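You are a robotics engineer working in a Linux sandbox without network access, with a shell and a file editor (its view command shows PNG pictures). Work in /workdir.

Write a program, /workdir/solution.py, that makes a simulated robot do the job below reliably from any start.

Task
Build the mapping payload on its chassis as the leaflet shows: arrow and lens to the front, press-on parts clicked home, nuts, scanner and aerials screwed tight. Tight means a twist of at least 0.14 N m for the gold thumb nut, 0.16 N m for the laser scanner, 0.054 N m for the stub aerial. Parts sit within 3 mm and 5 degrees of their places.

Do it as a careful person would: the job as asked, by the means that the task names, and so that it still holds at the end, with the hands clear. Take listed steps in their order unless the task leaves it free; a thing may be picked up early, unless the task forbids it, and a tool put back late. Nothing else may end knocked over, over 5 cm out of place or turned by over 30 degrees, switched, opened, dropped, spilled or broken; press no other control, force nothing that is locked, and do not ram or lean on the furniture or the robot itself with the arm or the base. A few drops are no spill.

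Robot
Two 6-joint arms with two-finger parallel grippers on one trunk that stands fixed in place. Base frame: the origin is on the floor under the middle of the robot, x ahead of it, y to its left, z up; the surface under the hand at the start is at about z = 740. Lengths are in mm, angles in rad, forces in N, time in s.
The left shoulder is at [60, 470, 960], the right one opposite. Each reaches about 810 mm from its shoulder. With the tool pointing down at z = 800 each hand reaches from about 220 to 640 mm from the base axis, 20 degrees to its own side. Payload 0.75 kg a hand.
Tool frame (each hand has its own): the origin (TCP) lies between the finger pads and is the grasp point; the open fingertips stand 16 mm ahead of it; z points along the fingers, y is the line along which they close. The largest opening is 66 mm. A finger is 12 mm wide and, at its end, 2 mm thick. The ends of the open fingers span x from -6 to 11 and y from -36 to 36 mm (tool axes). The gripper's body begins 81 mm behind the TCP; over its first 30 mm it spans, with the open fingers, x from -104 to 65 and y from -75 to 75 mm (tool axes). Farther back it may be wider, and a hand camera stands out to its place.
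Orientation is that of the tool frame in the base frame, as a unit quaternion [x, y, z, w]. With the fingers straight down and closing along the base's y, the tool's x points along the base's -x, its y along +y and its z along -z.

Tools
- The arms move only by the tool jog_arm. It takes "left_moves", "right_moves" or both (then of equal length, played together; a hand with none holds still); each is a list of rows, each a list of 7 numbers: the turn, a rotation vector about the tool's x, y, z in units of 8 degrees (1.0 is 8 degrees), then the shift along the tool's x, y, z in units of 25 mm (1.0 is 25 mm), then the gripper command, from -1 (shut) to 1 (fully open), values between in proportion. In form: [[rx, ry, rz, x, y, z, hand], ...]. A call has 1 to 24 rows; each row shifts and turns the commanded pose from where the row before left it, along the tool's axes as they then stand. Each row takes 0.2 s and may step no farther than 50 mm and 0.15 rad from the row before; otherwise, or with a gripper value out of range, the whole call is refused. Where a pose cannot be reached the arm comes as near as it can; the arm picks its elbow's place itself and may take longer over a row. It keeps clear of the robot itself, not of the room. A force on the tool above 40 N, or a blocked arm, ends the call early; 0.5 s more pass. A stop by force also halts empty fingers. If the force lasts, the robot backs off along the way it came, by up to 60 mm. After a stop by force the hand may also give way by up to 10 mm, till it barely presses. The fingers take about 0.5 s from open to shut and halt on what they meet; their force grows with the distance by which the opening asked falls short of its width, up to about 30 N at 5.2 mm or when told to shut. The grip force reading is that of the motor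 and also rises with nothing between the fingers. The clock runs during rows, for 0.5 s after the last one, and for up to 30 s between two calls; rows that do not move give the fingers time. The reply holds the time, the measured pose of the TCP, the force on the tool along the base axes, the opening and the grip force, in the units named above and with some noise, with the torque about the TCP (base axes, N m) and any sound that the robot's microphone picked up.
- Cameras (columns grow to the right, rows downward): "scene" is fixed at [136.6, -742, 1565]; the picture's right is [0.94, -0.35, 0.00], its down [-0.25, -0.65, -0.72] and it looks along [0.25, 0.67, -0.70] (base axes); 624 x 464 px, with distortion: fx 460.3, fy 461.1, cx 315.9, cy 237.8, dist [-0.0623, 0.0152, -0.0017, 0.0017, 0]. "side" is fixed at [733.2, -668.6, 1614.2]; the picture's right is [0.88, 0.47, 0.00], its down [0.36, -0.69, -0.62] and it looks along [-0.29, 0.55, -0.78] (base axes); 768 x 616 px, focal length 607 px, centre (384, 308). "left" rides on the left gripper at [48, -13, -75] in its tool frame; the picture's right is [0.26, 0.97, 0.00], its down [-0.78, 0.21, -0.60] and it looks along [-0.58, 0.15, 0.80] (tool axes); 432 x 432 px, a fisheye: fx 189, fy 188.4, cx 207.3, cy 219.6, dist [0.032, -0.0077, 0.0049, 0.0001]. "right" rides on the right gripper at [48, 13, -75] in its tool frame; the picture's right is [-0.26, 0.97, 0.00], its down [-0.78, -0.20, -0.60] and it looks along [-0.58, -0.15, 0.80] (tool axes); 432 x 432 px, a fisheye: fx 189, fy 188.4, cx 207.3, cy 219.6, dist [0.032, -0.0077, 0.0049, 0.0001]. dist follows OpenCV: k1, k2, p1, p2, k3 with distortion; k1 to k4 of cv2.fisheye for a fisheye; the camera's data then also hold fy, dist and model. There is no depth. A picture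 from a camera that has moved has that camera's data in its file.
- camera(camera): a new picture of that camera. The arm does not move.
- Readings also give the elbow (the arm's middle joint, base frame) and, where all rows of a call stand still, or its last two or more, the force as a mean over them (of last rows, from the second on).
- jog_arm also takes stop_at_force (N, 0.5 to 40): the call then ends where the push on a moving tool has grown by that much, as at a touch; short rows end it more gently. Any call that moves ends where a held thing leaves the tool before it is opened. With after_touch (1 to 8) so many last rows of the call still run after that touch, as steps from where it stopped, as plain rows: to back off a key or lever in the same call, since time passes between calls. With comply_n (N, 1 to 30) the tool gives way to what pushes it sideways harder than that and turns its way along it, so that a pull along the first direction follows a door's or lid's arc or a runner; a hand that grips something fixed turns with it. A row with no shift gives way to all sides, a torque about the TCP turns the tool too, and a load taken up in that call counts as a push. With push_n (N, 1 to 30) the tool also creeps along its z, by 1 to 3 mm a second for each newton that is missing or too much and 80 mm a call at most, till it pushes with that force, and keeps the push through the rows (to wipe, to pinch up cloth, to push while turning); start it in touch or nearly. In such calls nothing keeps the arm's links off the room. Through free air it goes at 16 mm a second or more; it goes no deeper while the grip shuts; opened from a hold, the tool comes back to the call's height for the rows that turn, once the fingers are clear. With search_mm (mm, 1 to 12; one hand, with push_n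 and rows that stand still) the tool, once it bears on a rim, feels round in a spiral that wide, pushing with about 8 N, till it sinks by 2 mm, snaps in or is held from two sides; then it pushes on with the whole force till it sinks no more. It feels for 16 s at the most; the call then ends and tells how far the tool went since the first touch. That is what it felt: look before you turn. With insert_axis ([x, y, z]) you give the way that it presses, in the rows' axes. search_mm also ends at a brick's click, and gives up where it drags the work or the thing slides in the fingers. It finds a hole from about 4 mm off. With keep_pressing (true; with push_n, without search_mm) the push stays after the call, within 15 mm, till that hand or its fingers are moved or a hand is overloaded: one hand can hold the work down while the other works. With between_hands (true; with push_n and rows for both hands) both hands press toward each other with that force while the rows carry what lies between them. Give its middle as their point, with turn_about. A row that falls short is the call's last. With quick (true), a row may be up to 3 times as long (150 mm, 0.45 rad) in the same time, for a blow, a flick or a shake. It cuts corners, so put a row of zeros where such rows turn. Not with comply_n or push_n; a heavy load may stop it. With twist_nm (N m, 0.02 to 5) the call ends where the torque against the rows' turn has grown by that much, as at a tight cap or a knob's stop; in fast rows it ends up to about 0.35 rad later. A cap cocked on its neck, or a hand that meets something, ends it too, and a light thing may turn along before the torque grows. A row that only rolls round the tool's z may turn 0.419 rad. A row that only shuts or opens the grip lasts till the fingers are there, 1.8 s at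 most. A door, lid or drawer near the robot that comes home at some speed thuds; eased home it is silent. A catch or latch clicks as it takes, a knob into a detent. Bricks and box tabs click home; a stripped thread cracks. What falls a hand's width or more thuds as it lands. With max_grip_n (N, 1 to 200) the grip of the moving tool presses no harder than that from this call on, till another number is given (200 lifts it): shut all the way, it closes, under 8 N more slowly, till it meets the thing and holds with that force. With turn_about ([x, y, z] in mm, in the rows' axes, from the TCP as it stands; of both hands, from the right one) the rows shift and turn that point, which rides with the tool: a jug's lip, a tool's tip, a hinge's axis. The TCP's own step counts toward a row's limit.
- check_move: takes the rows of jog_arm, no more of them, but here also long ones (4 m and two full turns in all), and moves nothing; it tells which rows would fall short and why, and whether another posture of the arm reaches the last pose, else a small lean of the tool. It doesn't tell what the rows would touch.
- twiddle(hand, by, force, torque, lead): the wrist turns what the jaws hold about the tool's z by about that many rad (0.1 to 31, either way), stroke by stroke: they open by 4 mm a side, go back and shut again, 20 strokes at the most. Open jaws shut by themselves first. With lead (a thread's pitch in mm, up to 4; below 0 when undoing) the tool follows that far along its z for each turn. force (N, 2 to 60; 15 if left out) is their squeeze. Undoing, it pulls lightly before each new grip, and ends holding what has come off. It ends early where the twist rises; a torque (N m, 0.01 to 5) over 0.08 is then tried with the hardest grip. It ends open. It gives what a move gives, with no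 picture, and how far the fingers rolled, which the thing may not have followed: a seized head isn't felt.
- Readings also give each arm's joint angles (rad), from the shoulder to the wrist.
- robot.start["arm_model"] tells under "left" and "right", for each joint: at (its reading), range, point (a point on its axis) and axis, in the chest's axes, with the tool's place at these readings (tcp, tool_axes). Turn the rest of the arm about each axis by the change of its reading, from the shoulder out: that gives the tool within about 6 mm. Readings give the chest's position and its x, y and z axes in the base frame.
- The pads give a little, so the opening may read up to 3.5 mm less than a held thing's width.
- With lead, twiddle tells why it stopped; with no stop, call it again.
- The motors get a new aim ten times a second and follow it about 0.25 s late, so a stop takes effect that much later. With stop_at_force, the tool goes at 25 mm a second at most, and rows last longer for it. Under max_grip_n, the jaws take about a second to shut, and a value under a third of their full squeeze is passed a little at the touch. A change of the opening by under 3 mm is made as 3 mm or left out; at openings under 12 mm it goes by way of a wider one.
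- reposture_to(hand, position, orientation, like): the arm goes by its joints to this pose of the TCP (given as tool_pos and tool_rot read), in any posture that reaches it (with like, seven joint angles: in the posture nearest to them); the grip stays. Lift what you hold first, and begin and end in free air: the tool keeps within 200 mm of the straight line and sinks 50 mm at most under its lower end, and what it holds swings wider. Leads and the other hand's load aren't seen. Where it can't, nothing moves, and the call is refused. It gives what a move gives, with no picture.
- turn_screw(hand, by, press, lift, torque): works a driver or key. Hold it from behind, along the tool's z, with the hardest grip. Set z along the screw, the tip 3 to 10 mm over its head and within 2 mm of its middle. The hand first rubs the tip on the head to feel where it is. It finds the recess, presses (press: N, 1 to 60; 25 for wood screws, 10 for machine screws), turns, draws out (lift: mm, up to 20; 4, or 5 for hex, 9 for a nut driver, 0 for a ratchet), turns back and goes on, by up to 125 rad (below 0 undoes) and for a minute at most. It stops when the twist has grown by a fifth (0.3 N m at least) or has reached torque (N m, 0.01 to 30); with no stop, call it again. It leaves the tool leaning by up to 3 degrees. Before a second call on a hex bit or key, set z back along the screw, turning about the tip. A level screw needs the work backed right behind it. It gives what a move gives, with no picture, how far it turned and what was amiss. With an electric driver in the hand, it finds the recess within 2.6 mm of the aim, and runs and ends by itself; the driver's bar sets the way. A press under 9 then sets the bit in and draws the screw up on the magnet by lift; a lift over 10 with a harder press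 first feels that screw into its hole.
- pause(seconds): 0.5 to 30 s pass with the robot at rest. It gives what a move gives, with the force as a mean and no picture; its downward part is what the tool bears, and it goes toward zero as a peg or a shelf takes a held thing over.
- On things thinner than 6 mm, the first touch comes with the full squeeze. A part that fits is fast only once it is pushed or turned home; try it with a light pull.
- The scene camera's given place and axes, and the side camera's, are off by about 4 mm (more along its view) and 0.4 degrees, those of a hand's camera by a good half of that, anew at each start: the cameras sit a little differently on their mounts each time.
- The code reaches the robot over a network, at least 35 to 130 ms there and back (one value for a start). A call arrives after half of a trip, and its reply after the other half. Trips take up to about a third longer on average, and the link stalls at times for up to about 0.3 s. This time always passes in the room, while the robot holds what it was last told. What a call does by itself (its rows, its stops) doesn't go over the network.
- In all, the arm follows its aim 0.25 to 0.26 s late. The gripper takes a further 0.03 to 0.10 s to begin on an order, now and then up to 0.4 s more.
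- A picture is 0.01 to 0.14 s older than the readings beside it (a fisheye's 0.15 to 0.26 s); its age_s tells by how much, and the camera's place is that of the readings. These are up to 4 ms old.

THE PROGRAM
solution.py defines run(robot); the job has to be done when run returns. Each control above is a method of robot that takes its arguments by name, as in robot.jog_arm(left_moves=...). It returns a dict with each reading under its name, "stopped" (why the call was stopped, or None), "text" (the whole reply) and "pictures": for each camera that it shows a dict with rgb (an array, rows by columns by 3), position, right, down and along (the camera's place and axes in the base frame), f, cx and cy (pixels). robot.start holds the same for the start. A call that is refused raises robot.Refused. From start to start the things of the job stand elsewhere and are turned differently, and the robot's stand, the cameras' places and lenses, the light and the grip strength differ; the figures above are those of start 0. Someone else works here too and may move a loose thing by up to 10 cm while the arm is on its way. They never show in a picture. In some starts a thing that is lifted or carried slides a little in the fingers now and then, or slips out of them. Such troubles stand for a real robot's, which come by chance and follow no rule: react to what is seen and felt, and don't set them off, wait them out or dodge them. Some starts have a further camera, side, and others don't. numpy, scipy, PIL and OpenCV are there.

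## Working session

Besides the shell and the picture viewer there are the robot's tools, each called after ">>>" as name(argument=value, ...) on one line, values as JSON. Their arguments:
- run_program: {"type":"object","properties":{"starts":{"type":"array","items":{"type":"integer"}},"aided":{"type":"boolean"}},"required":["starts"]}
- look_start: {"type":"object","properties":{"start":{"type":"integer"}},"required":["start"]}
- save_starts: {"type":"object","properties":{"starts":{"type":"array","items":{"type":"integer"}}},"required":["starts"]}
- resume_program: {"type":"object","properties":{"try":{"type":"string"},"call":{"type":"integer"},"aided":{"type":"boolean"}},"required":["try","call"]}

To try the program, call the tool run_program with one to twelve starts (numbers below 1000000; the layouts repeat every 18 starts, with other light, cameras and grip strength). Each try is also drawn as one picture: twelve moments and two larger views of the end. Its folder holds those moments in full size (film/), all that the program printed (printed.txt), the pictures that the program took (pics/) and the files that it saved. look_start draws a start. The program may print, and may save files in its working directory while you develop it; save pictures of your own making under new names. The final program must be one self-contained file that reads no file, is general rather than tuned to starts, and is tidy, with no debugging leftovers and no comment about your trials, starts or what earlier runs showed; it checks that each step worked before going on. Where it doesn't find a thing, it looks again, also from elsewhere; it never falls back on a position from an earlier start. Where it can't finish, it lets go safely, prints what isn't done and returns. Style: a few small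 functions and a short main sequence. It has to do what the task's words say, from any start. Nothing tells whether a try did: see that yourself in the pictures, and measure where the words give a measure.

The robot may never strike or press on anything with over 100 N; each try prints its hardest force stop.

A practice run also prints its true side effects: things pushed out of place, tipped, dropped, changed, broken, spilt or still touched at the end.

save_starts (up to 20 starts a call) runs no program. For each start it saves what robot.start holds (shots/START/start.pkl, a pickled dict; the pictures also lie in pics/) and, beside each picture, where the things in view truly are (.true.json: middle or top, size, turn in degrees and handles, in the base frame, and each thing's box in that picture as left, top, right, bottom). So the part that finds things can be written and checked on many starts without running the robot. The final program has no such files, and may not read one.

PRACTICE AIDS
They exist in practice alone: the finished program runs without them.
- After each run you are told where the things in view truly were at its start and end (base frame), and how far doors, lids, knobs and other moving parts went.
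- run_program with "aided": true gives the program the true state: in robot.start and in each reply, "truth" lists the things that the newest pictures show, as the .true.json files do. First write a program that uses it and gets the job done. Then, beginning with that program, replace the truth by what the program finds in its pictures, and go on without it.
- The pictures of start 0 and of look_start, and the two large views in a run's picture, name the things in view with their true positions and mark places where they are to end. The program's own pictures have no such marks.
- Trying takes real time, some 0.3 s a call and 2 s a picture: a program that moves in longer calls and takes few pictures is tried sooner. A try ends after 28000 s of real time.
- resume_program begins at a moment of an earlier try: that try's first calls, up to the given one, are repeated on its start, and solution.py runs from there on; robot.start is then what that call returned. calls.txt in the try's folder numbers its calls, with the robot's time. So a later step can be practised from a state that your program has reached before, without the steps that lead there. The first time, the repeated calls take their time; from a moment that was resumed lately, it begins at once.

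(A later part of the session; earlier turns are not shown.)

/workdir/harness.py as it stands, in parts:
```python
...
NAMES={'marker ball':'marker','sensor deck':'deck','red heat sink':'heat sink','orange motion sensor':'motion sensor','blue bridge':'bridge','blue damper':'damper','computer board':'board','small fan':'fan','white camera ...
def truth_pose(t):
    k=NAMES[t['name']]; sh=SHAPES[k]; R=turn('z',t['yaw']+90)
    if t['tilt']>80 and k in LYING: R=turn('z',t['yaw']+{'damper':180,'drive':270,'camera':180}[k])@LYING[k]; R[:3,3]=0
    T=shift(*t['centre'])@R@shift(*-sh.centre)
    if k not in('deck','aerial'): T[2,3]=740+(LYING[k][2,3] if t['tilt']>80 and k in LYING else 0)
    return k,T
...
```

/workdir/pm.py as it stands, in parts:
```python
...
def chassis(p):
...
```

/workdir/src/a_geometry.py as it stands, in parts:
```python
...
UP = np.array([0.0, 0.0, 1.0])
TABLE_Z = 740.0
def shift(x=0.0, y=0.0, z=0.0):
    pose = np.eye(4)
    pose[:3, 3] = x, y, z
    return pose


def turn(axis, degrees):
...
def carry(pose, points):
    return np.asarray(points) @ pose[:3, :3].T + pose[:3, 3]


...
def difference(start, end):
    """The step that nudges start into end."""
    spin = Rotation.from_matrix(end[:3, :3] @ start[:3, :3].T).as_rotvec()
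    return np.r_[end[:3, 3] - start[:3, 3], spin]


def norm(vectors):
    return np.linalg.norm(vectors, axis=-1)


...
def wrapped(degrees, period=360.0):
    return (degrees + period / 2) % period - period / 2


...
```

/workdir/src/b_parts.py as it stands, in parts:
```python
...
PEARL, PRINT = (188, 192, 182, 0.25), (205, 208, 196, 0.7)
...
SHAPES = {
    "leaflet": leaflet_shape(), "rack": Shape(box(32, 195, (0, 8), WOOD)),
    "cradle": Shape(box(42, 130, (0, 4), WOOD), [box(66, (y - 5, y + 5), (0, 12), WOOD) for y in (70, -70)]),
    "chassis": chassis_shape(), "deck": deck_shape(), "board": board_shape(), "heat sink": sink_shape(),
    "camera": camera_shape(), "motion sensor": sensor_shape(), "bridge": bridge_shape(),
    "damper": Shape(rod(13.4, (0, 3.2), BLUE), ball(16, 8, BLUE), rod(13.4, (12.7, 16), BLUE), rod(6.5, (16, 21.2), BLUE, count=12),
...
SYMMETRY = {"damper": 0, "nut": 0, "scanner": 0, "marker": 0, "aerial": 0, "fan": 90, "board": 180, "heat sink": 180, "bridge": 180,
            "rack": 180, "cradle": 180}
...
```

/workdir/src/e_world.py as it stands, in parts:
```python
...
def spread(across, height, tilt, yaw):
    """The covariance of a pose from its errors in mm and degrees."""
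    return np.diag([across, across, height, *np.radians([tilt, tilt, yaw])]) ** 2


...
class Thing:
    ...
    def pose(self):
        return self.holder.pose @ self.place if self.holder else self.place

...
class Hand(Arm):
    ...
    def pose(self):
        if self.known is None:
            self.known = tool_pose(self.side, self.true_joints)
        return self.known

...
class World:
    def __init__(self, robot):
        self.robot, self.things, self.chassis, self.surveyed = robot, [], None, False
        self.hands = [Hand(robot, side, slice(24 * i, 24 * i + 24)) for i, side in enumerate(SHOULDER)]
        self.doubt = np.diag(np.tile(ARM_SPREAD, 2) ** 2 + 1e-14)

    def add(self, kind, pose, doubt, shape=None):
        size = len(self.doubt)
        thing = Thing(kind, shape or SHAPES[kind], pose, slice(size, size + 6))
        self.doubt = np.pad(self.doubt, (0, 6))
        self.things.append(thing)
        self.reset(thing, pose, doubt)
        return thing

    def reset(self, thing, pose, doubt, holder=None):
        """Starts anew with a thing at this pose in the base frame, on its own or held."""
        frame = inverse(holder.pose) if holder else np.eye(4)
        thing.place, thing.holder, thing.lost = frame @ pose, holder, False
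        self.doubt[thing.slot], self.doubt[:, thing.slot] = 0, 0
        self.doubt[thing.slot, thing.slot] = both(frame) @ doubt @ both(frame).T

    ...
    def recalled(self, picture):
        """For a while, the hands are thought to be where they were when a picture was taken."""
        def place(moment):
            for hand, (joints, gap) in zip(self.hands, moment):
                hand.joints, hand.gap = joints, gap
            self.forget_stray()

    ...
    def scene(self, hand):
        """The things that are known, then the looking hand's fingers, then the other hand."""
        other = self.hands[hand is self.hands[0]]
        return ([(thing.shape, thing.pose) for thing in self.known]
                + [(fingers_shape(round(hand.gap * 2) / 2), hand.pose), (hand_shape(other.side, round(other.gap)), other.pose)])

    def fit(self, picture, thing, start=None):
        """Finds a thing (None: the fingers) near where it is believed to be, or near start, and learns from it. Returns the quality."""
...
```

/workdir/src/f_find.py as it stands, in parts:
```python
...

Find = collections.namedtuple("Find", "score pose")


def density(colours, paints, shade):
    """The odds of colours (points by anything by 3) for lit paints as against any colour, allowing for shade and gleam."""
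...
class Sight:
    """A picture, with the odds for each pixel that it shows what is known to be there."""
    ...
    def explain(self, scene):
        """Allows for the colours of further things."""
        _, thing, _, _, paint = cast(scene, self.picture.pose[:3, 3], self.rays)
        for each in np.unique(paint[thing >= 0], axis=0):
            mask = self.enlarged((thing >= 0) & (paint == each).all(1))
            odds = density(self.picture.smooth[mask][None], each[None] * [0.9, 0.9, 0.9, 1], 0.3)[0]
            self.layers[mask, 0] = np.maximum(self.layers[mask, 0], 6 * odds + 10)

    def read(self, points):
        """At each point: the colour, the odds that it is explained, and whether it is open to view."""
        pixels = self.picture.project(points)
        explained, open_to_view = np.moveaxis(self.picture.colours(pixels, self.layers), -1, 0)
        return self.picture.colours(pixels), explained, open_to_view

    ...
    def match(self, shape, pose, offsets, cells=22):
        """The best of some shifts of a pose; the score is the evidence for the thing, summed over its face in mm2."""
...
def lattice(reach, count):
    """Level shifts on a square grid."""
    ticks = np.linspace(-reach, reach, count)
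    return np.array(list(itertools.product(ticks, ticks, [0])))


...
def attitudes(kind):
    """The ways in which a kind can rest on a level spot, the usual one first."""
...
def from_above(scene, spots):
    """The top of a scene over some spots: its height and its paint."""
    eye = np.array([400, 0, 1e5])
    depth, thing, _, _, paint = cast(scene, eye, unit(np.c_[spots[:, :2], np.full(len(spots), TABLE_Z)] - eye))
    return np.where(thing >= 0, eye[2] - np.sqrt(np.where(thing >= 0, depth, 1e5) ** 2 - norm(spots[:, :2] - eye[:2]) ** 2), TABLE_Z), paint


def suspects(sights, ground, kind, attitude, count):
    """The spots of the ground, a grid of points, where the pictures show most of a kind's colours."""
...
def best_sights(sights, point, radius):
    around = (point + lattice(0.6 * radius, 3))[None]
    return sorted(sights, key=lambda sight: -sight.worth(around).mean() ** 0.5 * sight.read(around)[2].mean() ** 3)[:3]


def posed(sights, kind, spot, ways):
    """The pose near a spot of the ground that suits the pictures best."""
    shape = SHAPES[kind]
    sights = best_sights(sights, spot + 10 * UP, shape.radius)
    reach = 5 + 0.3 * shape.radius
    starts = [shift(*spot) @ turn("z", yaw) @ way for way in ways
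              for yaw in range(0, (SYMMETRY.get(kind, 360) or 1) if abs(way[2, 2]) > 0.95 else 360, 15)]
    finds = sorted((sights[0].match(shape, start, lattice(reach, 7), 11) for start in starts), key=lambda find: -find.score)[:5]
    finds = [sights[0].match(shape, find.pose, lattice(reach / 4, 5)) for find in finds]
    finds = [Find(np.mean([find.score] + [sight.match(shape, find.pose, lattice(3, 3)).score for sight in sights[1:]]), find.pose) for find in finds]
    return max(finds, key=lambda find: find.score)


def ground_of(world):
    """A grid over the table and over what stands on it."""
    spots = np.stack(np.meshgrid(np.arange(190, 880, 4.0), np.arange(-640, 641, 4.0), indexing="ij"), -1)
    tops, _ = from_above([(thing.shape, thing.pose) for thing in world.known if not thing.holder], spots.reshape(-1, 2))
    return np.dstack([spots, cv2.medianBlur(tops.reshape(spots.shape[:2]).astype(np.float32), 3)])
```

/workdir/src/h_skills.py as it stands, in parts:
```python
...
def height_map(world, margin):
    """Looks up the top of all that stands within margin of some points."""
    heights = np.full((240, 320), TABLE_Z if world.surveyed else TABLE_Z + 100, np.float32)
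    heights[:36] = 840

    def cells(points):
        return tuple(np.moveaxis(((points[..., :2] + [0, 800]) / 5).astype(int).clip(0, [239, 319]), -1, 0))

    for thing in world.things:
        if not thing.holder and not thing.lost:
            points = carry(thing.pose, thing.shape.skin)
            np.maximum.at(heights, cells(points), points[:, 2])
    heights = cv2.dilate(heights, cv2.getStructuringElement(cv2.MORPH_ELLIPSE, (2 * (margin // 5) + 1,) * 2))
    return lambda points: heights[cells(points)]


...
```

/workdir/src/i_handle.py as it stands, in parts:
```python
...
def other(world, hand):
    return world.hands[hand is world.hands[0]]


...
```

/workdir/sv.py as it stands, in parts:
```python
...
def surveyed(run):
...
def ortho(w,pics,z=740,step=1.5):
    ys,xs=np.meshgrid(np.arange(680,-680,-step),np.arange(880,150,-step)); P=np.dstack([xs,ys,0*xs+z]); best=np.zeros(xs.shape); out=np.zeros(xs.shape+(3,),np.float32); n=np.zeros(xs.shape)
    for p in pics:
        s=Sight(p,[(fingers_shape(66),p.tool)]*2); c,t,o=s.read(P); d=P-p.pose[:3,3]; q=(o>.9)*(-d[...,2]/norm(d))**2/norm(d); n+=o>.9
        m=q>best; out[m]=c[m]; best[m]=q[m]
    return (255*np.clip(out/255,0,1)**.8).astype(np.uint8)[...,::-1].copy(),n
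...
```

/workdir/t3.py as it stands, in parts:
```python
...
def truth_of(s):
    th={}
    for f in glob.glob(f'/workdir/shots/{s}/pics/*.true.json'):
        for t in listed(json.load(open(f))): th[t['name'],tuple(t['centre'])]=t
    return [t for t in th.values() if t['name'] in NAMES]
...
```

View /workdir/v/m.png

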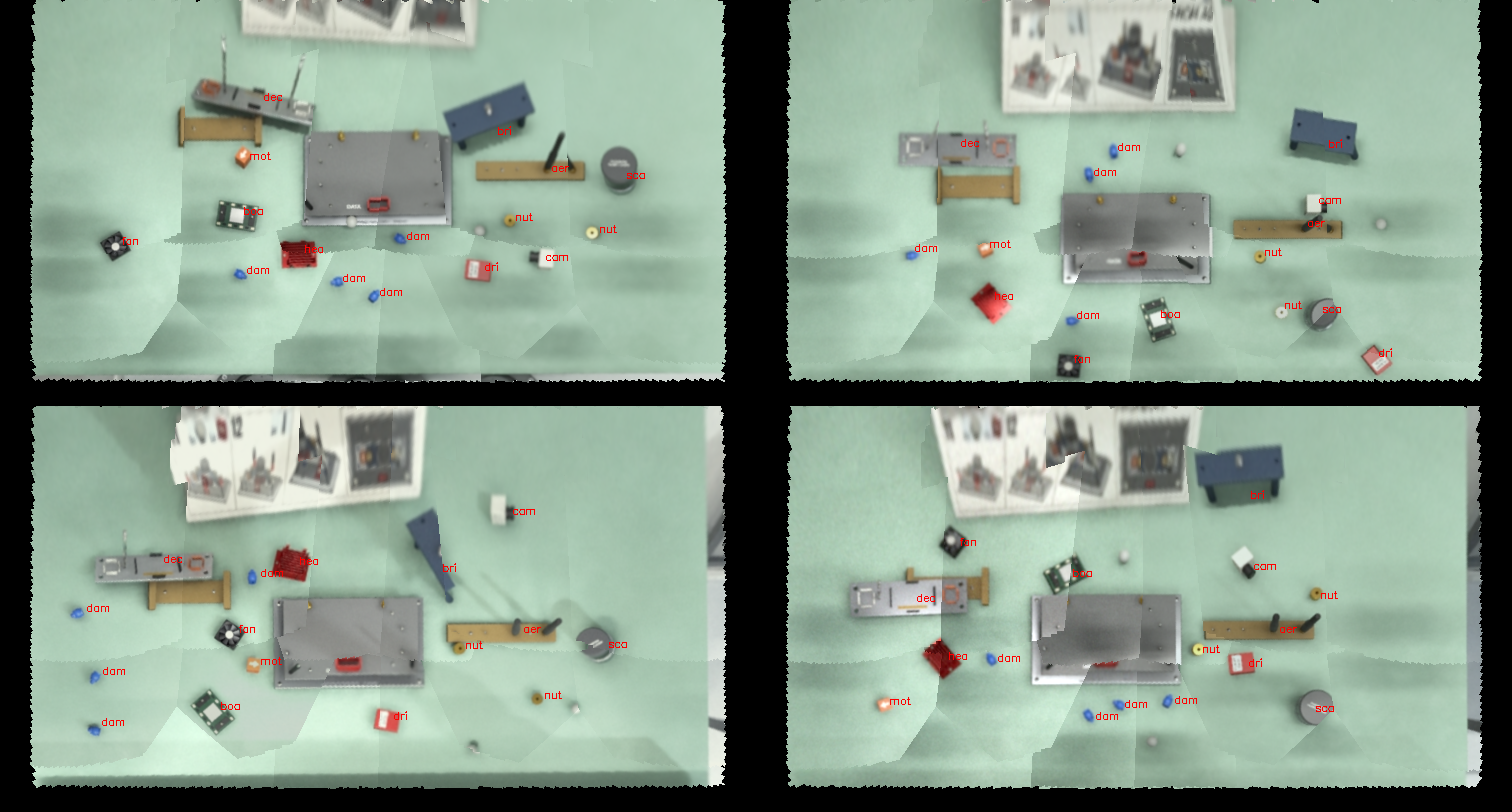

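```bash
cd /workdir && cat > t10.py <<'E'
from sv import *
for run,kinds in [(1,['deck','rack','cradle']),(3,['deck','rack','cradle']),(7,['deck','board']),(6,['board','fan']),(8,['cradle']),(5,['cradle'])]:
    w,pics=surveyed('026_start%d'%run); sights=[]; truth=[truth_pose(t) for t in truth_of(run)]
    truth+=[('rack',w.chassis.pose@shift(17,-273)),('cradle',w.chassis.pose@shift(97,283))]
    for p in pics:
        with w.recalled(p): sights.append(Sight(p,w.scene(p.hand)))
    ground=ground_of(w)
    for kind in kinds:
        T=[T for k,T in truth if k==kind][0]; way=attitudes(kind)[0]; sh=SHAPES[kind]
        S=suspects(sights,ground,kind,way,12); d=norm((S-T[:3,3])[:,:2]); f=posed(sights,kind,S[d.argmin()],[way]); g=posed(sights,kind,T[:3,3],[way])
        print(run,kind,T[:3,3],'rank',d.argmin(),'dist %.0f'%d.min(),'score %.0f'%(f.score/sh.radius**2*10),(f.pose-T)[:3,3].round(),'at truth %.0f'%(g.score/sh.radius**2*10),(g.pose-T)[:3,3].round(),[t['tilt'] for t in truth_of(run) if NAMES[t['name']]==kind])
E
python3 t10.py; for s in $(seq 0 17); do python3 -c "
from t3 import *
print($s,[(t['centre'],t['yaw'],t['tilt'],t.get('foot_top_z')) for t in truth_of($s) if 'deck' in t['name']],[(NAMES[t['name']],t['tilt'],t['centre'][2]) for t in truth_of($s) if 'deck' not in t['name'] and abs(wrapped(t['tilt'],90))>2])"; done
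```

```text
1 deck [564.   70.  748.2] rank 3 dist 62 score 4 [111. -24.  -8.] at truth 2 [0. 5. 0.] [0]
1 rack [ 516.9  -324.4   739.84] rank 1 dist 48 score 14 [1. 5. 0.] at truth 16 [0. 0. 0.] []
1 cradle [598.85 231.31 740.07] rank 0 dist 25 score 22 [-1.  1. -0.] at truth 23 [-4.  4.  0.] []
3 deck [699.  217.  749.2] rank 1 dist 21 score 6 [-9.  5. -9.] at truth 6 [-18.   5.   0.] [21]
3 rack [ 571.28 -272.75  739.96] rank 1 dist 29 score 15 [-1. -2.  0.] at truth 15 [0. 0. 0.] []
3 cradle [649.69 283.48 740.1 ] rank 0 dist 12 score 20 [ 0.  2. -0.] at truth 20 [-4.  4.  0.] []
7 deck [599.  397.  748.2] rank 1 dist 26 score 7 [-3.  2. -8.] at truth 6 [-8.  5.  0.] [20]
7 board [334. 294. 740.] rank 7 dist 11 score 37 [-4.  2.  0.] at truth 36 [-4.  4.  0.] [0]
6 board [308. -38. 740.] rank 6 dist 21 score 34 [-4. -4.  0.] at truth 34 [-4. -4.  0.] [0]
6 fan [228. 120. 740.] rank 2 dist 7 score 68 [-6. -4.  0.] at truth 67 [-6. -5.  0.] [0]
8 cradle [555.12 334.61 740.  ] rank 1 dist 55 score -4 [ 32. -35.   0.] at truth -2 [-4.  0.  0.] []
5 cradle [545.78 231.36 739.97] rank 0 dist 45 score 2 [-0. 74.  0.] at truth 8 [0. 0. 0.] []
0 [([596.0, 382.0, 779.0], 176.0, 18, [740.0, 818.0])] []
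1 [([564.0, 70.0, 779.0], -6.0, 0, [748.0, 811.0])] []
2 [([559.0, 369.0, 779.0], 92.0, 4, [740.0, 818.0])] []
3 [([699.0, 217.0, 780.0], -103.0, 21, [740.0, 820.0])] []
4 [([601.0, 413.0, 780.0], 104.0, 4, [740.0, 819.0])] []
5 [([631.0, 209.0, 774.0], -177.0, 1, [740.0, 808.0])] []
6 [([616.0, 322.0, 771.0], 89.0, 0, [740.0, 803.0])] []
7 [([599.0, 397.0, 779.0], 92.0, 20, [740.0, 819.0])] []
8 [([528.0, 402.0, 783.0], 92.0, 0, [752.0, 815.0])] []
9 [([600.0, 335.0, 783.0], -90.0, 0, [752.0, 815.0])] []
10 [([645.0, 381.0, 782.0], 93.0, 6, [740.0, 823.0])] []
11 [([619.0, 170.0, 780.0], -42.0, 5, [740.0, 820.0])] []
12 [([626.0, 202.0, 783.0], 64.0, 2, [748.0, 819.0])] []
13 [([550.0, 235.0, 783.0], -90.0, 0, [752.0, 815.0])] []
14 [([673.0, 316.0, 780.0], -32.0, 4, [740.0, 819.0])] []
15 [([602.0, 95.0, 771.0], 80.0, 0, [740.0, 803.0])] []
16 [([731.0, 248.0, 777.0], -10.0, 7, [740.0, 815.0])] []
17 [([659.0, 197.0, 783.0], 93.0, 0, [752.0, 815.0])] []
```

```bash
cd /workdir && python3 - <<'E'
p='src/f_find.py'; s=open(p).read()
a=s.index("def posed("); b=s.index("def ground_of")
s=s[:a]+'''def posed(sights, kind, spot, ways):
    """The pose near a spot of the ground that suits the pictures best."""
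    shape = SHAPES[kind]
    sights = best_sights(sights, spot + 10 * UP, shape.radius)
    reach, finds = 5 + 0.3 * shape.radius, []
    for way in ways:
        yaws = range(0, (SYMMETRY.get(kind, 360) or 1) if abs(way[2, 2]) > 0.95 else 360, 15)
        rough = [sights[0].match(shape, shift(*spot) @ turn("z", yaw) @ way, lattice(reach, 7), 11) for yaw in yaws]
        finds += [sights[0].match(shape, find.pose, lattice(reach / 4, 5)) for find in best(rough, 4)]
    return best([Find(np.mean([find.score] + [sight.match(shape, find.pose, lattice(3, 3)).score for sight in sights[1:]]), find.pose)
                 for find in finds])[0]


def best(finds, count=1):
    return sorted(finds, key=lambda find: -find.score)[:count]


def candidates(sights, ground, kind, ways, count):
    """The likeliest poses of a kind anywhere on the ground, no two of them in one place."""
    shape, tree, chosen = SHAPES[kind], cKDTree(ground[..., :2].reshape(-1, 2)), []
    rough = [posed(sights, kind, spot, ways[:1]) for spot in suspects(sights, ground, kind, ways[0], count + 7)]
    spots = [ground.reshape(-1, 3)[tree.query(carry(find.pose, shape.centre)[:2])[1]] for find in best(rough, count + 2)]
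    for find in best([posed(sights, kind, spot, ways) for spot in spots], len(spots)):
        if all(norm(carry(find.pose, shape.centre) - carry(other.pose, shape.centre)) > 14 for other in chosen):
            chosen.append(find)
    return chosen


'''+s[b:]
s=s.replace('''            self.layers[mask, 0] = np.maximum(self.layers[mask, 0], 6 * odds + 10)''','''            self.layers[mask, 0] = np.maximum(self.layers[mask, 0], 6 * odds + (3000 if tuple(each) == PRINT else 10))''')
s+='''

def usual_ways(kind):
    """How a kind rests at the start; the long deck may lie propped on something."""
    props = [shift(z=6), shift(z=12), shift(z=10) @ turn("y", 19), shift(z=10) @ turn("y", -19)] * (kind == "deck")
    return attitudes(kind)[:1] + props


def confirmed(world, sights, thing, pose):
    """Fits a thing that was found at a pose to the best pictures of it; tells how well it fits."""
    propped = thing.kind == "deck" or carry(pose, thing.shape.points)[:, 2].min() > TABLE_Z + 1
    world.reset(thing, pose, spread(5, 4, 5, 7) if propped else spread(4, 0.5, 0.7, 8))
    qualities = []
    for sight in best_sights(sights, thing.centre, thing.shape.radius):
        with world.recalled(sight.picture):
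            qualities.append(world.fit(sight.picture, thing) or 0)
    return max(qualities)
'''
open(p,'w').write(s)
E
cat > t9.py <<'E'
from sv import *
STOCK=[('leaflet',1),('rack',1),('bridge',1),('scanner',1),('cradle',1),('deck',1),('board',1),('heat sink',1),('fan',1),('drive',1),('aerial',2),('motion sensor',1),('damper',4),('camera',1),('nut',2),('marker',2)]
for run in sys.argv[1:]:
    w,pics=surveyed(run); t0=time.time(); sights=[]; truth=[truth_pose(t) for t in truth_of(int(run.split('start')[1]))]
    truth+=[('rack',w.chassis.pose@shift(17,-273)),('cradle',w.chassis.pose@shift(97,283)),('aerial',w.chassis.pose@shift(17,-349,8))]
    for p in pics:
        with w.recalled(p): sights.append(Sight(p,w.scene(p.hand)))
    line_=[]; im,_=ortho(w,pics,step=1.8); px=lambda P:np.c_[(680-P[:,1])/1.8,(880-P[:,0])/1.8].astype(np.int32)
    for kind,n in STOCK:
        if kind in('leaflet','bridge','deck','board'): ground=ground_of(w)
        sh=SHAPES[kind]; out=[]
        for i,f in enumerate(candidates(sights,ground,kind,usual_ways(kind),n)[:n+1]):
            c=[T for k,T in truth if k==kind]; bad=''
            if i<n:
                x=w.add(kind,f.pose,spread(4,1,1,8)); q=confirmed(w,sights,x,f.pose)
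                for s in sights: s.explain([(sh,x.pose)])
                if c:
                    T=min(c,key=lambda T:norm(carry(T,sh.centre)-x.centre)); d=x.centre-carry(T,sh.centre); yaw=wrapped(np.degrees(difference(T,x.pose)[5]),SYMMETRY.get(kind,360) or (360 if kind=='damper' else 1))
                    if norm(d)>14 or abs(yaw)>12: bad='!!%s%.0f'%(d.round().astype(int),yaw)
                if kind=='deck': bad+=' z%.0f tilt%.0f'%(carry(x.pose,sh.points)[:,2].min(),np.degrees(np.arccos(x.pose[2,2])))
                if bad or q<.4 or kind=='marker': out.append('%.0f/%.0f%s'%(f.score/sh.radius**2*10,q*10,bad))
                cv2.polylines(im,[cv2.convexHull(px(carry(x.pose,sh.points)))],True,(0,0,255))
            elif kind in('marker','nut','fan'): out.append('(%.0f)'%(f.score/sh.radius**2*10)); cv2.putText(im,kind[0]+'?',px(f.pose[None,:3,3])[0],0,.5,(255,0,0))
        if out: line_.append(kind[:4]+' '+' '.join(out))
    print(run,'%.0fs'%(time.time()-t0),'; '.join(line_),flush=True); cv2.imwrite('v/s%s.png'%run.split('start')[1],im)
E
(python3 t9.py 026_start{0,1,2,3} > /tmp/a.txt 2>&1 & python3 t9.py 026_start{4,5,6,7,8} > /tmp/b.txt 2>&1; wait); cat /tmp/a.txt /tmp/b.txt
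python3 -c "
import cv2,numpy as np
i=[cv2.imread('v/s%d.png'%k) for k in (1,2,3,5)]; cv2.imwrite('v/m.png',np.vstack([np.hstack(i[:2]),np.hstack(i[2:])]))"
```

```text
026_start0 14s deck 11/5 z741 tilt13; heat 24/3; fan (-5); mark 39/6 37/6 (8)
026_start1 13s deck 5/3!![-33 554  -8]6 z740 tilt0; fan (21); damp 15/5!![-8 -3  0]-179; nut -1/1!![-202  888    0]0 (-2); mark 40/4 34/3 (34)
026_start2 15s deck 15/6 z741 tilt4; fan (14); moti 9/6!![ 3 -1  0]-180; nut (-2); mark 41/2 39/5 (35)
026_start3 16s deck 7/5!![ -8   2 -12]2 z731 tilt3; fan (16); nut (0); mark 37/6 20/3 (19)
026_start4 14s deck 12/6 z740 tilt4; fan (-7); damp 11/5!![ 1 -2  0]158; mark 31/5 30/6 (3)
026_start5 14s deck 12/6 z740 tilt2; fan (14); moti 10/5!![-4 -1  0]179; damp 18/5!![-9 -4  0]-174; nut (-3); mark 41/5 38/2 (36)
026_start6 14s deck 14/6 z741 tilt0; fan (23); damp 23/5!![-9 -3  0]-176; mark 39/6 34/6 (-0)
026_start7 16s deck 9/6 z740 tilt20; fan (21); damp 34/6!![-8  5  0]-179; nut (-0); mark 42/6 38/5 (35)
026_start8 14s crad -5/2!![ 35 -39   0]-60; deck 15/6 z750 tilt3; fan (26); moti 17/6!![2 0 0]180; damp 20/5!![-1 -1  0]179; nut (5); mark 39/5 37/6 (32)
```

View /workdir/v/m.png

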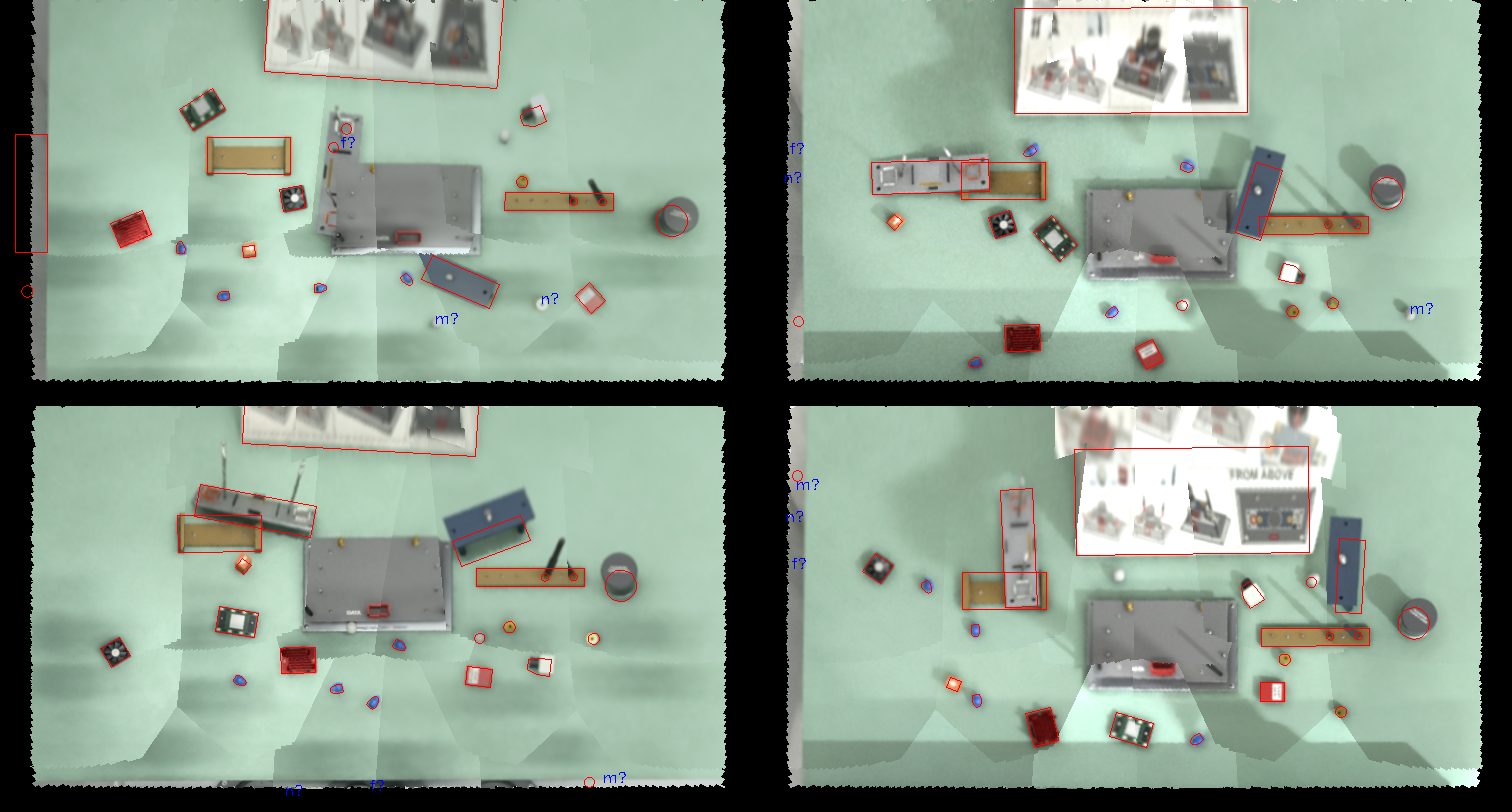

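```bash
cd /workdir && python3 - <<'E'
p='src/f_find.py'; s=open(p).read()
a=s.index("def ground_of"); b=s.index("def usual_ways")
s=s[:a]+'''def grid_of(low, high):
    return np.stack(np.meshgrid(*(np.arange(a, b, 4.0) for a, b in zip(low, high)), [TABLE_Z], indexing="ij"), -1)[:, :, 0]


def table_edges(sights):
    """The corners of the green table top, as far as it is within reach."""
    spots = grid_of((170, -760), (860, 760))
    green, seen = np.zeros(spots.shape[:2]), np.zeros(spots.shape[:2])
    for sight in sights:
        colours, worth = sight.read(spots)[0], sight.worth(spots)
        green += worth * (1.85 * colours[..., 1] > colours[..., 0] + colours[..., 2])
        seen += worth
    xs, ys = spots[green.sum(1) > 0.25 * seen.sum(1), 0, 0], spots[0, green.sum(0) > 0.25 * seen.sum(0), 1]
    return (xs.min() + 12, ys.min() + 12), (xs.max(), ys.max() - 12)


def ground_of(world):
    """A grid over the table and over what stands on it."""
    spots = grid_of(*world.table)
    tops, _ = from_above([(thing.shape, thing.pose) for thing in world.known if not thing.holder], spots.reshape(-1, 3))
    spots[..., 2] = cv2.medianBlur(tops.reshape(spots.shape[:2]).astype(np.float32), 3)
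    return spots


def sights_of(world, pictures):
    sights = []
    for picture in pictures:
        with world.recalled(picture):
            sights.append(Sight(picture, world.scene(picture.hand)))
    return sights


'''+s[b:]
s=s[:s.index("def confirmed")]+'''def confirmed(world, sights, thing, pose):
    """Fits a thing that was found at a pose to the best pictures of it; tells how well it fits."""
    propped = thing.kind == "deck" or carry(pose, thing.shape.points)[:, 2].min() > TABLE_Z + 1
    world.reset(thing, pose, spread(5, 4, 5, 7) if propped else spread(4, 0.5, 0.7, 8))
    qualities = []
    for sight in best_sights(sights, thing.centre, thing.shape.radius):
        with world.recalled(sight.picture):
            qualities.append(world.fit(sight.picture, thing) or 0)
    return max(qualities)


def take_stock(world, pictures):
    """Finds all the things in pictures of the whole table, the plainest first, and each on what was found before."""
    sights = sights_of(world, pictures)
    world.table = table_edges(sights)
    for kinds in STOCK:
        ground = ground_of(world)
        for kind, count in collections.Counter(kinds).items():
            finds = candidates(sights, ground, kind, usual_ways(kind), count)
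            for find in (finds + [Find(-np.inf, world.chassis.pose)] * count)[:count]:
                thing = world.add(kind, find.pose, spread(1, 1, 1, 1))
                thing.lost = np.isinf(find.score) or confirmed(world, sights, thing, find.pose) < 0.3 and find.score < 0
                for sight in sights:
                    sight.explain([(thing.shape, thing.pose)] * (not thing.lost))
'''
s=s.replace('''Find = collections.namedtuple("Find", "score pose")
''','''Find = collections.namedtuple("Find", "score pose")
STOCK = [["leaflet", "rack", "cradle"], ["bridge", "scanner", "deck"],
         ["board", "heat sink", "fan", "drive", "motion sensor", "camera"] + ["aerial"] * 2 + ["damper"] * 4 + ["nut"] * 2 + ["marker"] * 2]
''')
open(p,'w').write(s)
p='src/e_world.py'; s=open(p).read()
s=s.replace("self.robot, self.things, self.chassis, self.surveyed = robot, [], None, False","self.robot, self.things, self.chassis, self.table = robot, [], None, None")
open(p,'w').write(s)
p='src/h_skills.py'; s=open(p).read()
s=s.replace("TABLE_Z if world.surveyed else","TABLE_Z if world.table else")
open(p,'w').write(s)
E
cat > t9.py <<'E'
from sv import *
def judge(w,truth):
    out=[]
    for x in w.things:
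        c=[T for k,T in truth if k==x.kind]; sh=x.shape; bad='LOST' if x.lost else ''
        if c:
            T=min(c,key=lambda T:norm(carry(T,sh.centre)-x.centre)); d=x.centre-carry(T,sh.centre); yaw=wrapped(np.degrees(difference(T,x.pose)[5]),SYMMETRY.get(x.kind,360) or (360 if x.kind=='damper' else 1))
            if norm(d)>14 or abs(yaw)>12: bad+='!!%s%.0f'%(d.round().astype(int),yaw)
        if x.kind=='deck': bad+=' z%.0f tilt%.0f'%(carry(x.pose,sh.points)[:,2].min(),np.degrees(np.arccos(x.pose[2,2])))
        if x.kind=='marker': bad+=str(x.pose[:3,3].round().astype(int))
        if bad: out.append(x.kind[:4]+' '+bad)
    return '; '.join(out)
def drawn(w,pics):
    im,_=ortho(w,pics,step=1.8); px=lambda P:np.c_[(680-P[:,1])/1.8,(880-P[:,0])/1.8].astype(np.int32)
    for x in w.known: cv2.polylines(im,[cv2.convexHull(px(carry(x.pose,x.shape.points)))],True,(0,0,255))
    return im
if __name__=='__main__':
  for run in sys.argv[1:]:
    w,pics=surveyed(run); t0=time.time(); truth=[truth_pose(t) for t in truth_of(int(run.split('start')[1]))]
    truth+=[('rack',w.chassis.pose@shift(17,-273)),('cradle',w.chassis.pose@shift(97,283)),('aerial',w.chassis.pose@shift(17,-349,8))]
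    take_stock(w,pics)
    print(run,'%.0fs'%(time.time()-t0),np.array(w.table).ravel(),judge(w,truth),flush=True); cv2.imwrite('v/s%s.png'%run.split('start')[1],drawn(w,pics))
E
(python3 t9.py 026_start{0,1,2,3} > /tmp/a.txt 2>&1 & python3 t9.py 026_start{4,5,6,7,8} > /tmp/b.txt 2>&1; wait); cat /tmp/a.txt /tmp/b.txt
```

```text
026_start0 14s [ 206. -616.  858.  616.] deck  z741 tilt14; mark [ 315 -276  740]; mark [ 367 -225  740]
026_start1 12s [ 206. -616.  858.  588.] deck !![-2 -2 -1]179 z747 tilt0; aeri !![108 948  -8]0; damp !![-8 -3  0]-177; mark [ 297 -101  740]; mark [ 626 -227  740]
026_start2 12s [ 206. -616.  858.  588.] deck  z741 tilt4; moti !![ 3 -1  0]-180; mark [329 -87 740]; mark [276 595 740]
026_start3 13s [ 218. -616.  858.  616.] deck !![ -8   3 -12]1 z734 tilt3; mark [ 462 -184  740]; mark [476  47 746]
026_start4 14s [ 206. -616.  858.  616.] deck  z740 tilt4; damp !![ 1 -2  0]157; mark [ 288 -202  740]; mark [ 360 -154  740]
026_start5 13s [ 206. -616.  858.  584.] deck  z740 tilt2; moti !![-5 -1  0]179; damp !![-9 -4  0]-174; mark [ 563 -320  740]; mark [569  28 740]
026_start6 12s [ 206. -616.  858.  616.] deck  z741 tilt0; damp !![-9 -3  0]179; mark [601 -79 740]; mark [ 476 -444  740]
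026_start7 14s [ 206. -580.  858.  616.] deck  z740 tilt20; damp !![-8  5  0]-180; mark [ 265 -170  740]; mark [ 336 -354  740]
026_start8 13s [ 206. -588.  858.  616.] crad LOST!![ 35 -39   0]-60; deck  z744 tilt12; moti !![2 0 0]180; damp !![-1 -1  0]178; mark [599  20 740]; mark [276 -31 740]
```

View /workdir/v/leaflet.png

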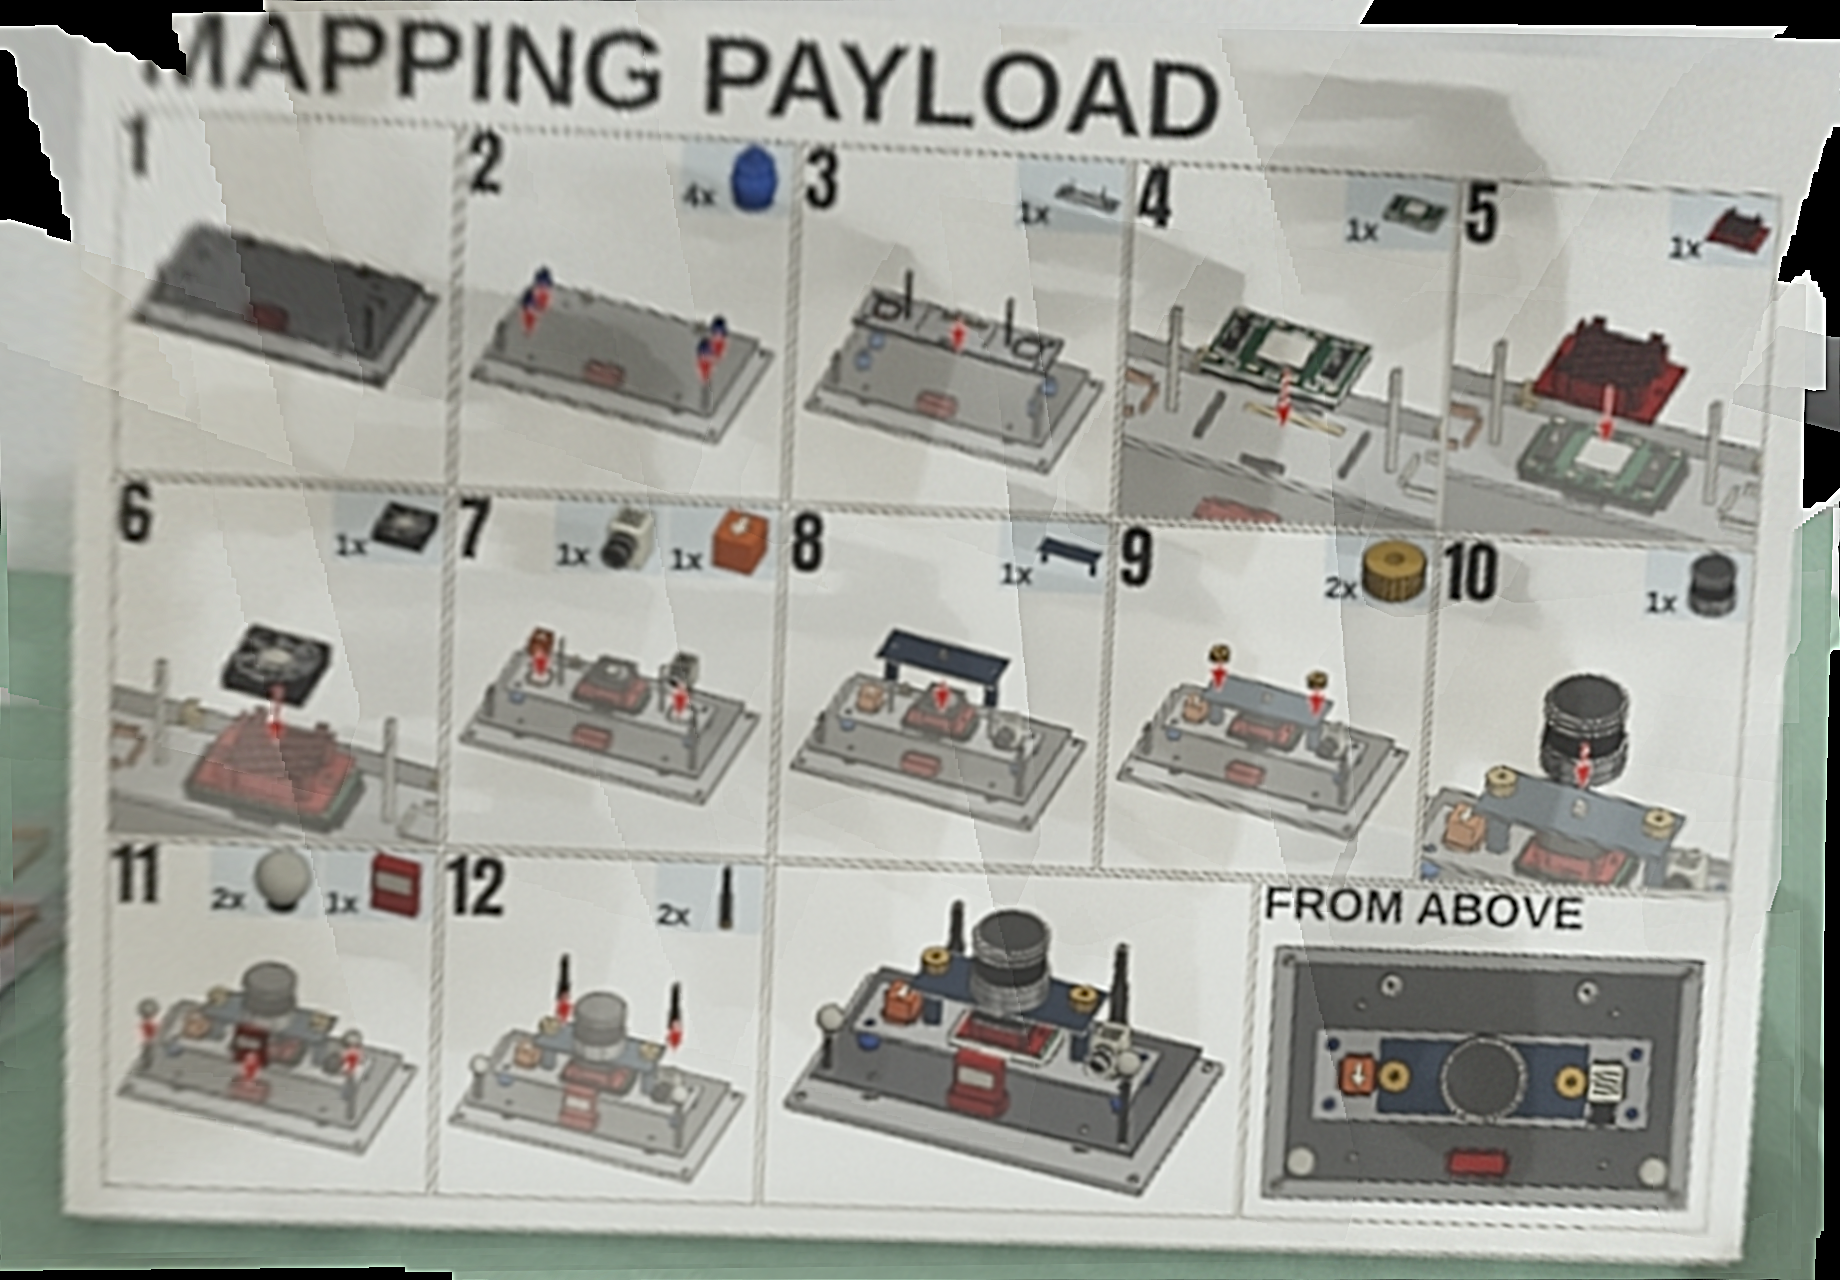

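```bash
cd /workdir && grep -v "sweep\|CHECKP\|held\|stroke\|look" runs/025_start6/notes.txt | cut -c1-190 | head -120
```

```text
325 539s push 6 [ 0.71  0.32 -0.29  0.36  0.02 -0.07] [ 2.44  3.06 16.11] [] 
326 541s push 9 [ 0.75  0.38 -0.5   0.38  0.01 -0.13] [ 2.23  1.88 21.48] [] 
327 542s push 12 [ 0.8   0.25 -0.55  0.41 -0.06 -0.11] [-2.36 -1.21 24.96] [] 
328 544s push 15 [ 0.69  0.15 -0.61  0.39  0.   -0.02] [-6.05 -4.3  24.69] [] 
329 545s push 18 [ 0.82  0.22 -0.79  0.45 -0.01  0.11] [ 0.95  1.96 30.73] [] 
330 547s push 21 [ 0.71  0.34  0.24  0.59 -0.03  0.04] [ 3.86  3.81 38.31] [] stopped in row 4 (right hand): the force on the tool passed 
333 550s False 0.65 TRUE [455.0, 0.0, 814.0] yaw -90.0 tilt 0
333 550s PLAN board 2.72 right True [ 0.24  0.08 -0.97] [-0.    0.26 -0.97] [ 0.01 -0.97 -0.26]
344 566s take board right miss [0.38 0.95 0.54] gap 44.20 of 45
358 584s push 6 [ 0.29  0.37 -0.26 -0.    0.01 -0.08] [-1.35 -2.14 10.68] [] 
359 585s push 9 [ 0.47  0.36 -0.41 -0.04  0.05  0.09] [-2.58 -3.15 14.12] [] 
360 586s push 12 [ 0.45  0.44 -0.39 -0.2  -0.1   0.2 ] [-3.07 -3.54 18.52] [] 
361 588s push 15 [ 0.5   0.5  -0.65 -0.2  -0.11  0.19] [-0.75 -1.1  22.91] [] 
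362 588s pressed [-0.04  0.2   1.74] TRUE [455.0, 0.0, 796.0] yaw 90.0 tilt 0
366 592s loose 0.58 0.67 [ 0.23  0.4   1.48  0.02 -0.13  0.22] TRUE [455.0, 1.0, 796.0] yaw 90.0 tilt 0
371 601s push 6 [ 0.    0.05 -0.34  0.17 -0.03 -0.17] [-5.18 -7.77 14.45] [] 
372 603s push 9 [-0.13 -0.3  -1.61  0.18 -0.04 -0.4 ] [ 0.32  1.93 18.5 ] ['snap'] 
375 606s built True 0.61 0.58 [ 0.17  0.21  1.56 -0.12 -0.09  0.17] TRUE [455.0, 0.0, 795.0] yaw 90.0 tilt 0
375 606s PLAN heat sink 0.64 left True [-0.25 -0.23 -0.94] [ 0.   -0.34 -0.94] [ 0.01 -0.94  0.34]
388 631s take heat sink left miss [ 0.88 -0.25  0.97] gap 44.20 of 40
402 649s sink [ 0.04 -0.09  0.26] [-7.46  9.58  5.43]
403 650s push 6 [ 0.11 -0.21 -0.13 -0.13  0.04 -0.01] [-7.92 10.47 11.58] [] 
404 651s push 9 [ 0.25 -0.35 -0.3  -0.1   0.08  0.17] [-5.33  7.59 16.27] [] 
405 653s push 12 [ 0.14 -0.51 -2.37 -0.    0.19  0.15] [-5.94  7.9  17.23] [] 
406 654s push 15 [-0.04 -0.55 -4.34  0.05  0.52  0.19] [-6.07  7.74 19.34] [] 
407 654s pressed [ 1.38 -0.59 -4.14] TRUE [455.0, -1.0, 805.0] yaw 90.0 tilt 0
411 658s loose 0.43 0.44 [ 0.04 -0.42 -0.07 -0.13 -0.25 -0.13] TRUE [455.0, -1.0, 805.0] yaw 90.0 tilt 0
423 686s push 6 [ 0.05 -0.13 -0.38  0.01 -0.18 -0.06] [ 1.06  2.43 14.02] [] 
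424 687s push 9 [ 0.06 -0.13 -0.46 -0.06 -0.25  0.01] [ 1.57  2.92 17.62] [] 
425 689s push 12 [ 0.17 -0.09 -0.67  0.04 -0.24 -0.06] [ 0.73  0.7  21.75] [] 
426 690s push 15 [ 0.05 -0.15 -0.64 -0.02 -0.22 -0.08] [-1.34 -1.6  23.79] [] 
427 692s push 18 [ 0.18 -0.08 -0.88  0.13 -0.21 -0.27] [ 3.62  6.2  28.41] [] 
428 693s push 21 [ 0.26 -0.2  -1.16  0.09 -0.21 -0.23] [-0.23 -0.16 31.94] [] 
429 694s push 24 [ 0.24 -0.21 -1.26  0.01 -0.21 -0.07] [-1.49 -2.71 34.83] [] 
432 697s built False 0.34 0.48 [ 0.05 -0.44  0.   -0.14 -0.16 -0.08] TRUE [455.0, -1.0, 805.0] yaw 90.0 tilt 0
432 697s PLAN fan 1.28 left True [-0.42  0.04 -0.91] [ 0.01 -0.42 -0.91] [ 0.   -0.91  0.42]
444 722s take fan left miss [ 0.39 -0.11  0.82] gap 38.80 of 40
464 743s pressed [1.03 0.44 3.25] TRUE [456.0, -2.0, 817.0] yaw 0.0 tilt 1
468 747s loose 0.47 0.49 [-0.23  0.45  0.7  -0.   -0.02  0.02] TRUE [456.0, -1.0, 817.0] yaw 0.0 tilt 0
480 774s push 6 [ 0.08  0.3  -1.57  0.13 -0.14  0.21] [-0.86  1.19 17.25] ['snap'] 
483 776s built True 0.42 None [-0.23  0.45  0.71 -0.   -0.02  0.02] TRUE [456.0, -1.0, 816.0] yaw 0.0 tilt 0
483 776s PLAN camera 6.33 right False [-0.17  0.02 -0.98] [-0.02 -0.17 -0.98] [-0.12 -0.98  0.17]
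491 792s take camera right miss [ 0.15  0.81 -0.2 ] gap 39.10 of 40.40
499 805s set down [12.15  3.72 14.15  0.29 -3.01  1.12]
503 809s lies 0.68
503 809s PLAN camera 2.59 right True [ 0.02  0.42 -0.91] [-0.    0.91 -0.42] [ 0.   -0.42 -0.91]
513 826s take camera right miss [-0.71  0.06 -0.77] gap 38.80 of 40.40
533 854s push 6 [ 0.06 -0.01 -0.12 -0.13  0.16  0.02] [-10.95  -9.18  16.15] [] 
534 855s push 9 [ 0.15  0.09 -0.27 -0.11  0.17  0.02] [-6.57 -7.55 18.49] [] 
535 857s push 12 [-0.13 -0.61 -1.23 -0.3   0.34  0.02] [-8.77 -8.39 21.04] ['snap'] 
536 857s pressed [-0.33  0.3   0.48] TRUE [448.0, -77.0, 801.0] yaw -90.0 tilt 1
540 861s built True 0.59 0.62 [-0.35  0.19  0.43  0.35  0.33 -0.31] TRUE [447.0, -78.0, 801.0] yaw -90.0 tilt 0
540 861s PLAN motion sensor 1.15 left True [-0. -0. -1.] [ 0.  0. -1.] [ 0. -1. -0.]
554 886s take motion sensor left miss [ 4.5  -2.84  3.1 ] gap 20.70 of 22
572 914s push 6 [ 0.06 -0.05 -0.18  0.26  0.26  0.11] [-6.24  7.51  8.14] [] 
573 916s push 9 [ 0.29 -0.36 -0.47  0.06  0.23 -0.18] [ 3.9  -3.93 16.34] [] 
574 917s push 12 [ 0.37 -0.35 -0.47  0.06  0.22 -0.17] [ 0.72 -0.65 19.07] [] 
575 918s push 15 [ 0.41 -0.21 -0.59  0.06  0.22 -0.16] [ 2.61 -2.56 21.41] [] 
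576 918s pressed [-0.51  0.3  -0.23] TRUE [455.0, 79.0, 796.0] yaw -90.0 tilt 2
580 923s loose 0.59 0.59 [-0.15  0.35  0.52 -0.15  0.04  0.04] TRUE [455.0, 80.0, 796.0] yaw -90.0 tilt 0
588 939s push 6 [ 0.41 -0.44 -0.39 -0.14 -0.    0.15] [-6.17  7.22 15.59] [] 
589 941s push 9 [ 0.57 -0.45 -0.51 -0.17 -0.05  0.17] [-7.04  8.77 21.22] [] 
590 942s push 12 [ 0.56 -0.49 -0.4  -0.27  0.12  0.09] [-6.2   7.97 23.35] [] 
591 943s push 15 [ 0.59 -0.52 -0.54 -0.33  0.13  0.07] [-2.69  4.47 28.83] [] 
592 945s push 18 [ 0.63 -0.55 -0.57 -0.26  0.07 -0.01] [-6.72  8.44 31.25] [] 
595 948s built False 0.61 0.65 [-0.21  0.47  0.21 -0.02 -0.03  0.19] TRUE [455.0, 79.0, 796.0] yaw -90.0 tilt 0
595 948s PLAN bridge 0.73 right True [ 0.05  0.34 -0.94] [ 0.    0.35 -0.94] [-0.    0.94  0.35]
609 970s take bridge right miss [-0.41 -0.59  0.12] gap 47.30 of 48
625 989s sink [-1.23  0.16 43.51] [ 5.19  6.51 -3.21]
627 991s sink [-1.45  0.27 32.31] [0.5  0.73 2.42]
629 994s sink [-1.18  0.58 21.6 ] [4.54 4.3  3.07]
631 996s sink [-1.11  0.13 11.53] [4.4  3.66 3.3 ]
633 999s sink [-0.98  0.19  1.73] [0.35 0.56 4.51]
634 1000s push 6 [ 0.38  0.   -0.54  0.22  0.28 -0.07] [-4.81 -4.57  9.01] [] 
635 1002s push 9 [ 0.52  0.15 -1.01  0.39  0.39 -0.01] [ 4.21  3.07 16.23] [] 
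636 1003s push 12 [ 0.55  0.05 -1.    0.32  0.31  0.04] [-7.12 -6.44 16.37] [] 
637 1004s push 15 [ 0.52  0.12 -1.27  0.32  0.32  0.04] [ 3.6   3.5  24.25] [] 
638 1004s pressed [-0.62  0.32  0.85] TRUE [454.0, 0.0, 813.0] yaw 90.0 tilt 0
642 1008s loose 0.69 0.64 [-0.46 -0.36  0.82 -0.16 -0.27  0.04] TRUE [454.0, 0.0, 813.0] yaw 90.0 tilt 0
643 1008s built False 0.69 0.64 [-0.48 -0.39  0.96 -0.21 -0.26  0.05] TRUE [454.0, 0.0, 813.0] yaw 90.0 tilt 0
643 1008s PLAN nut 2.18 right True [ 0. -0. -1.] [ 0.01 -0.   -1.  ] [1.   0.   0.01]
650 1018s take nut right miss [-0.87  0.18 -0.47] gap 17.70 of 20
668 1045s sink [-0.03 -0.21  5.92] [3.05 3.84 2.66]
```

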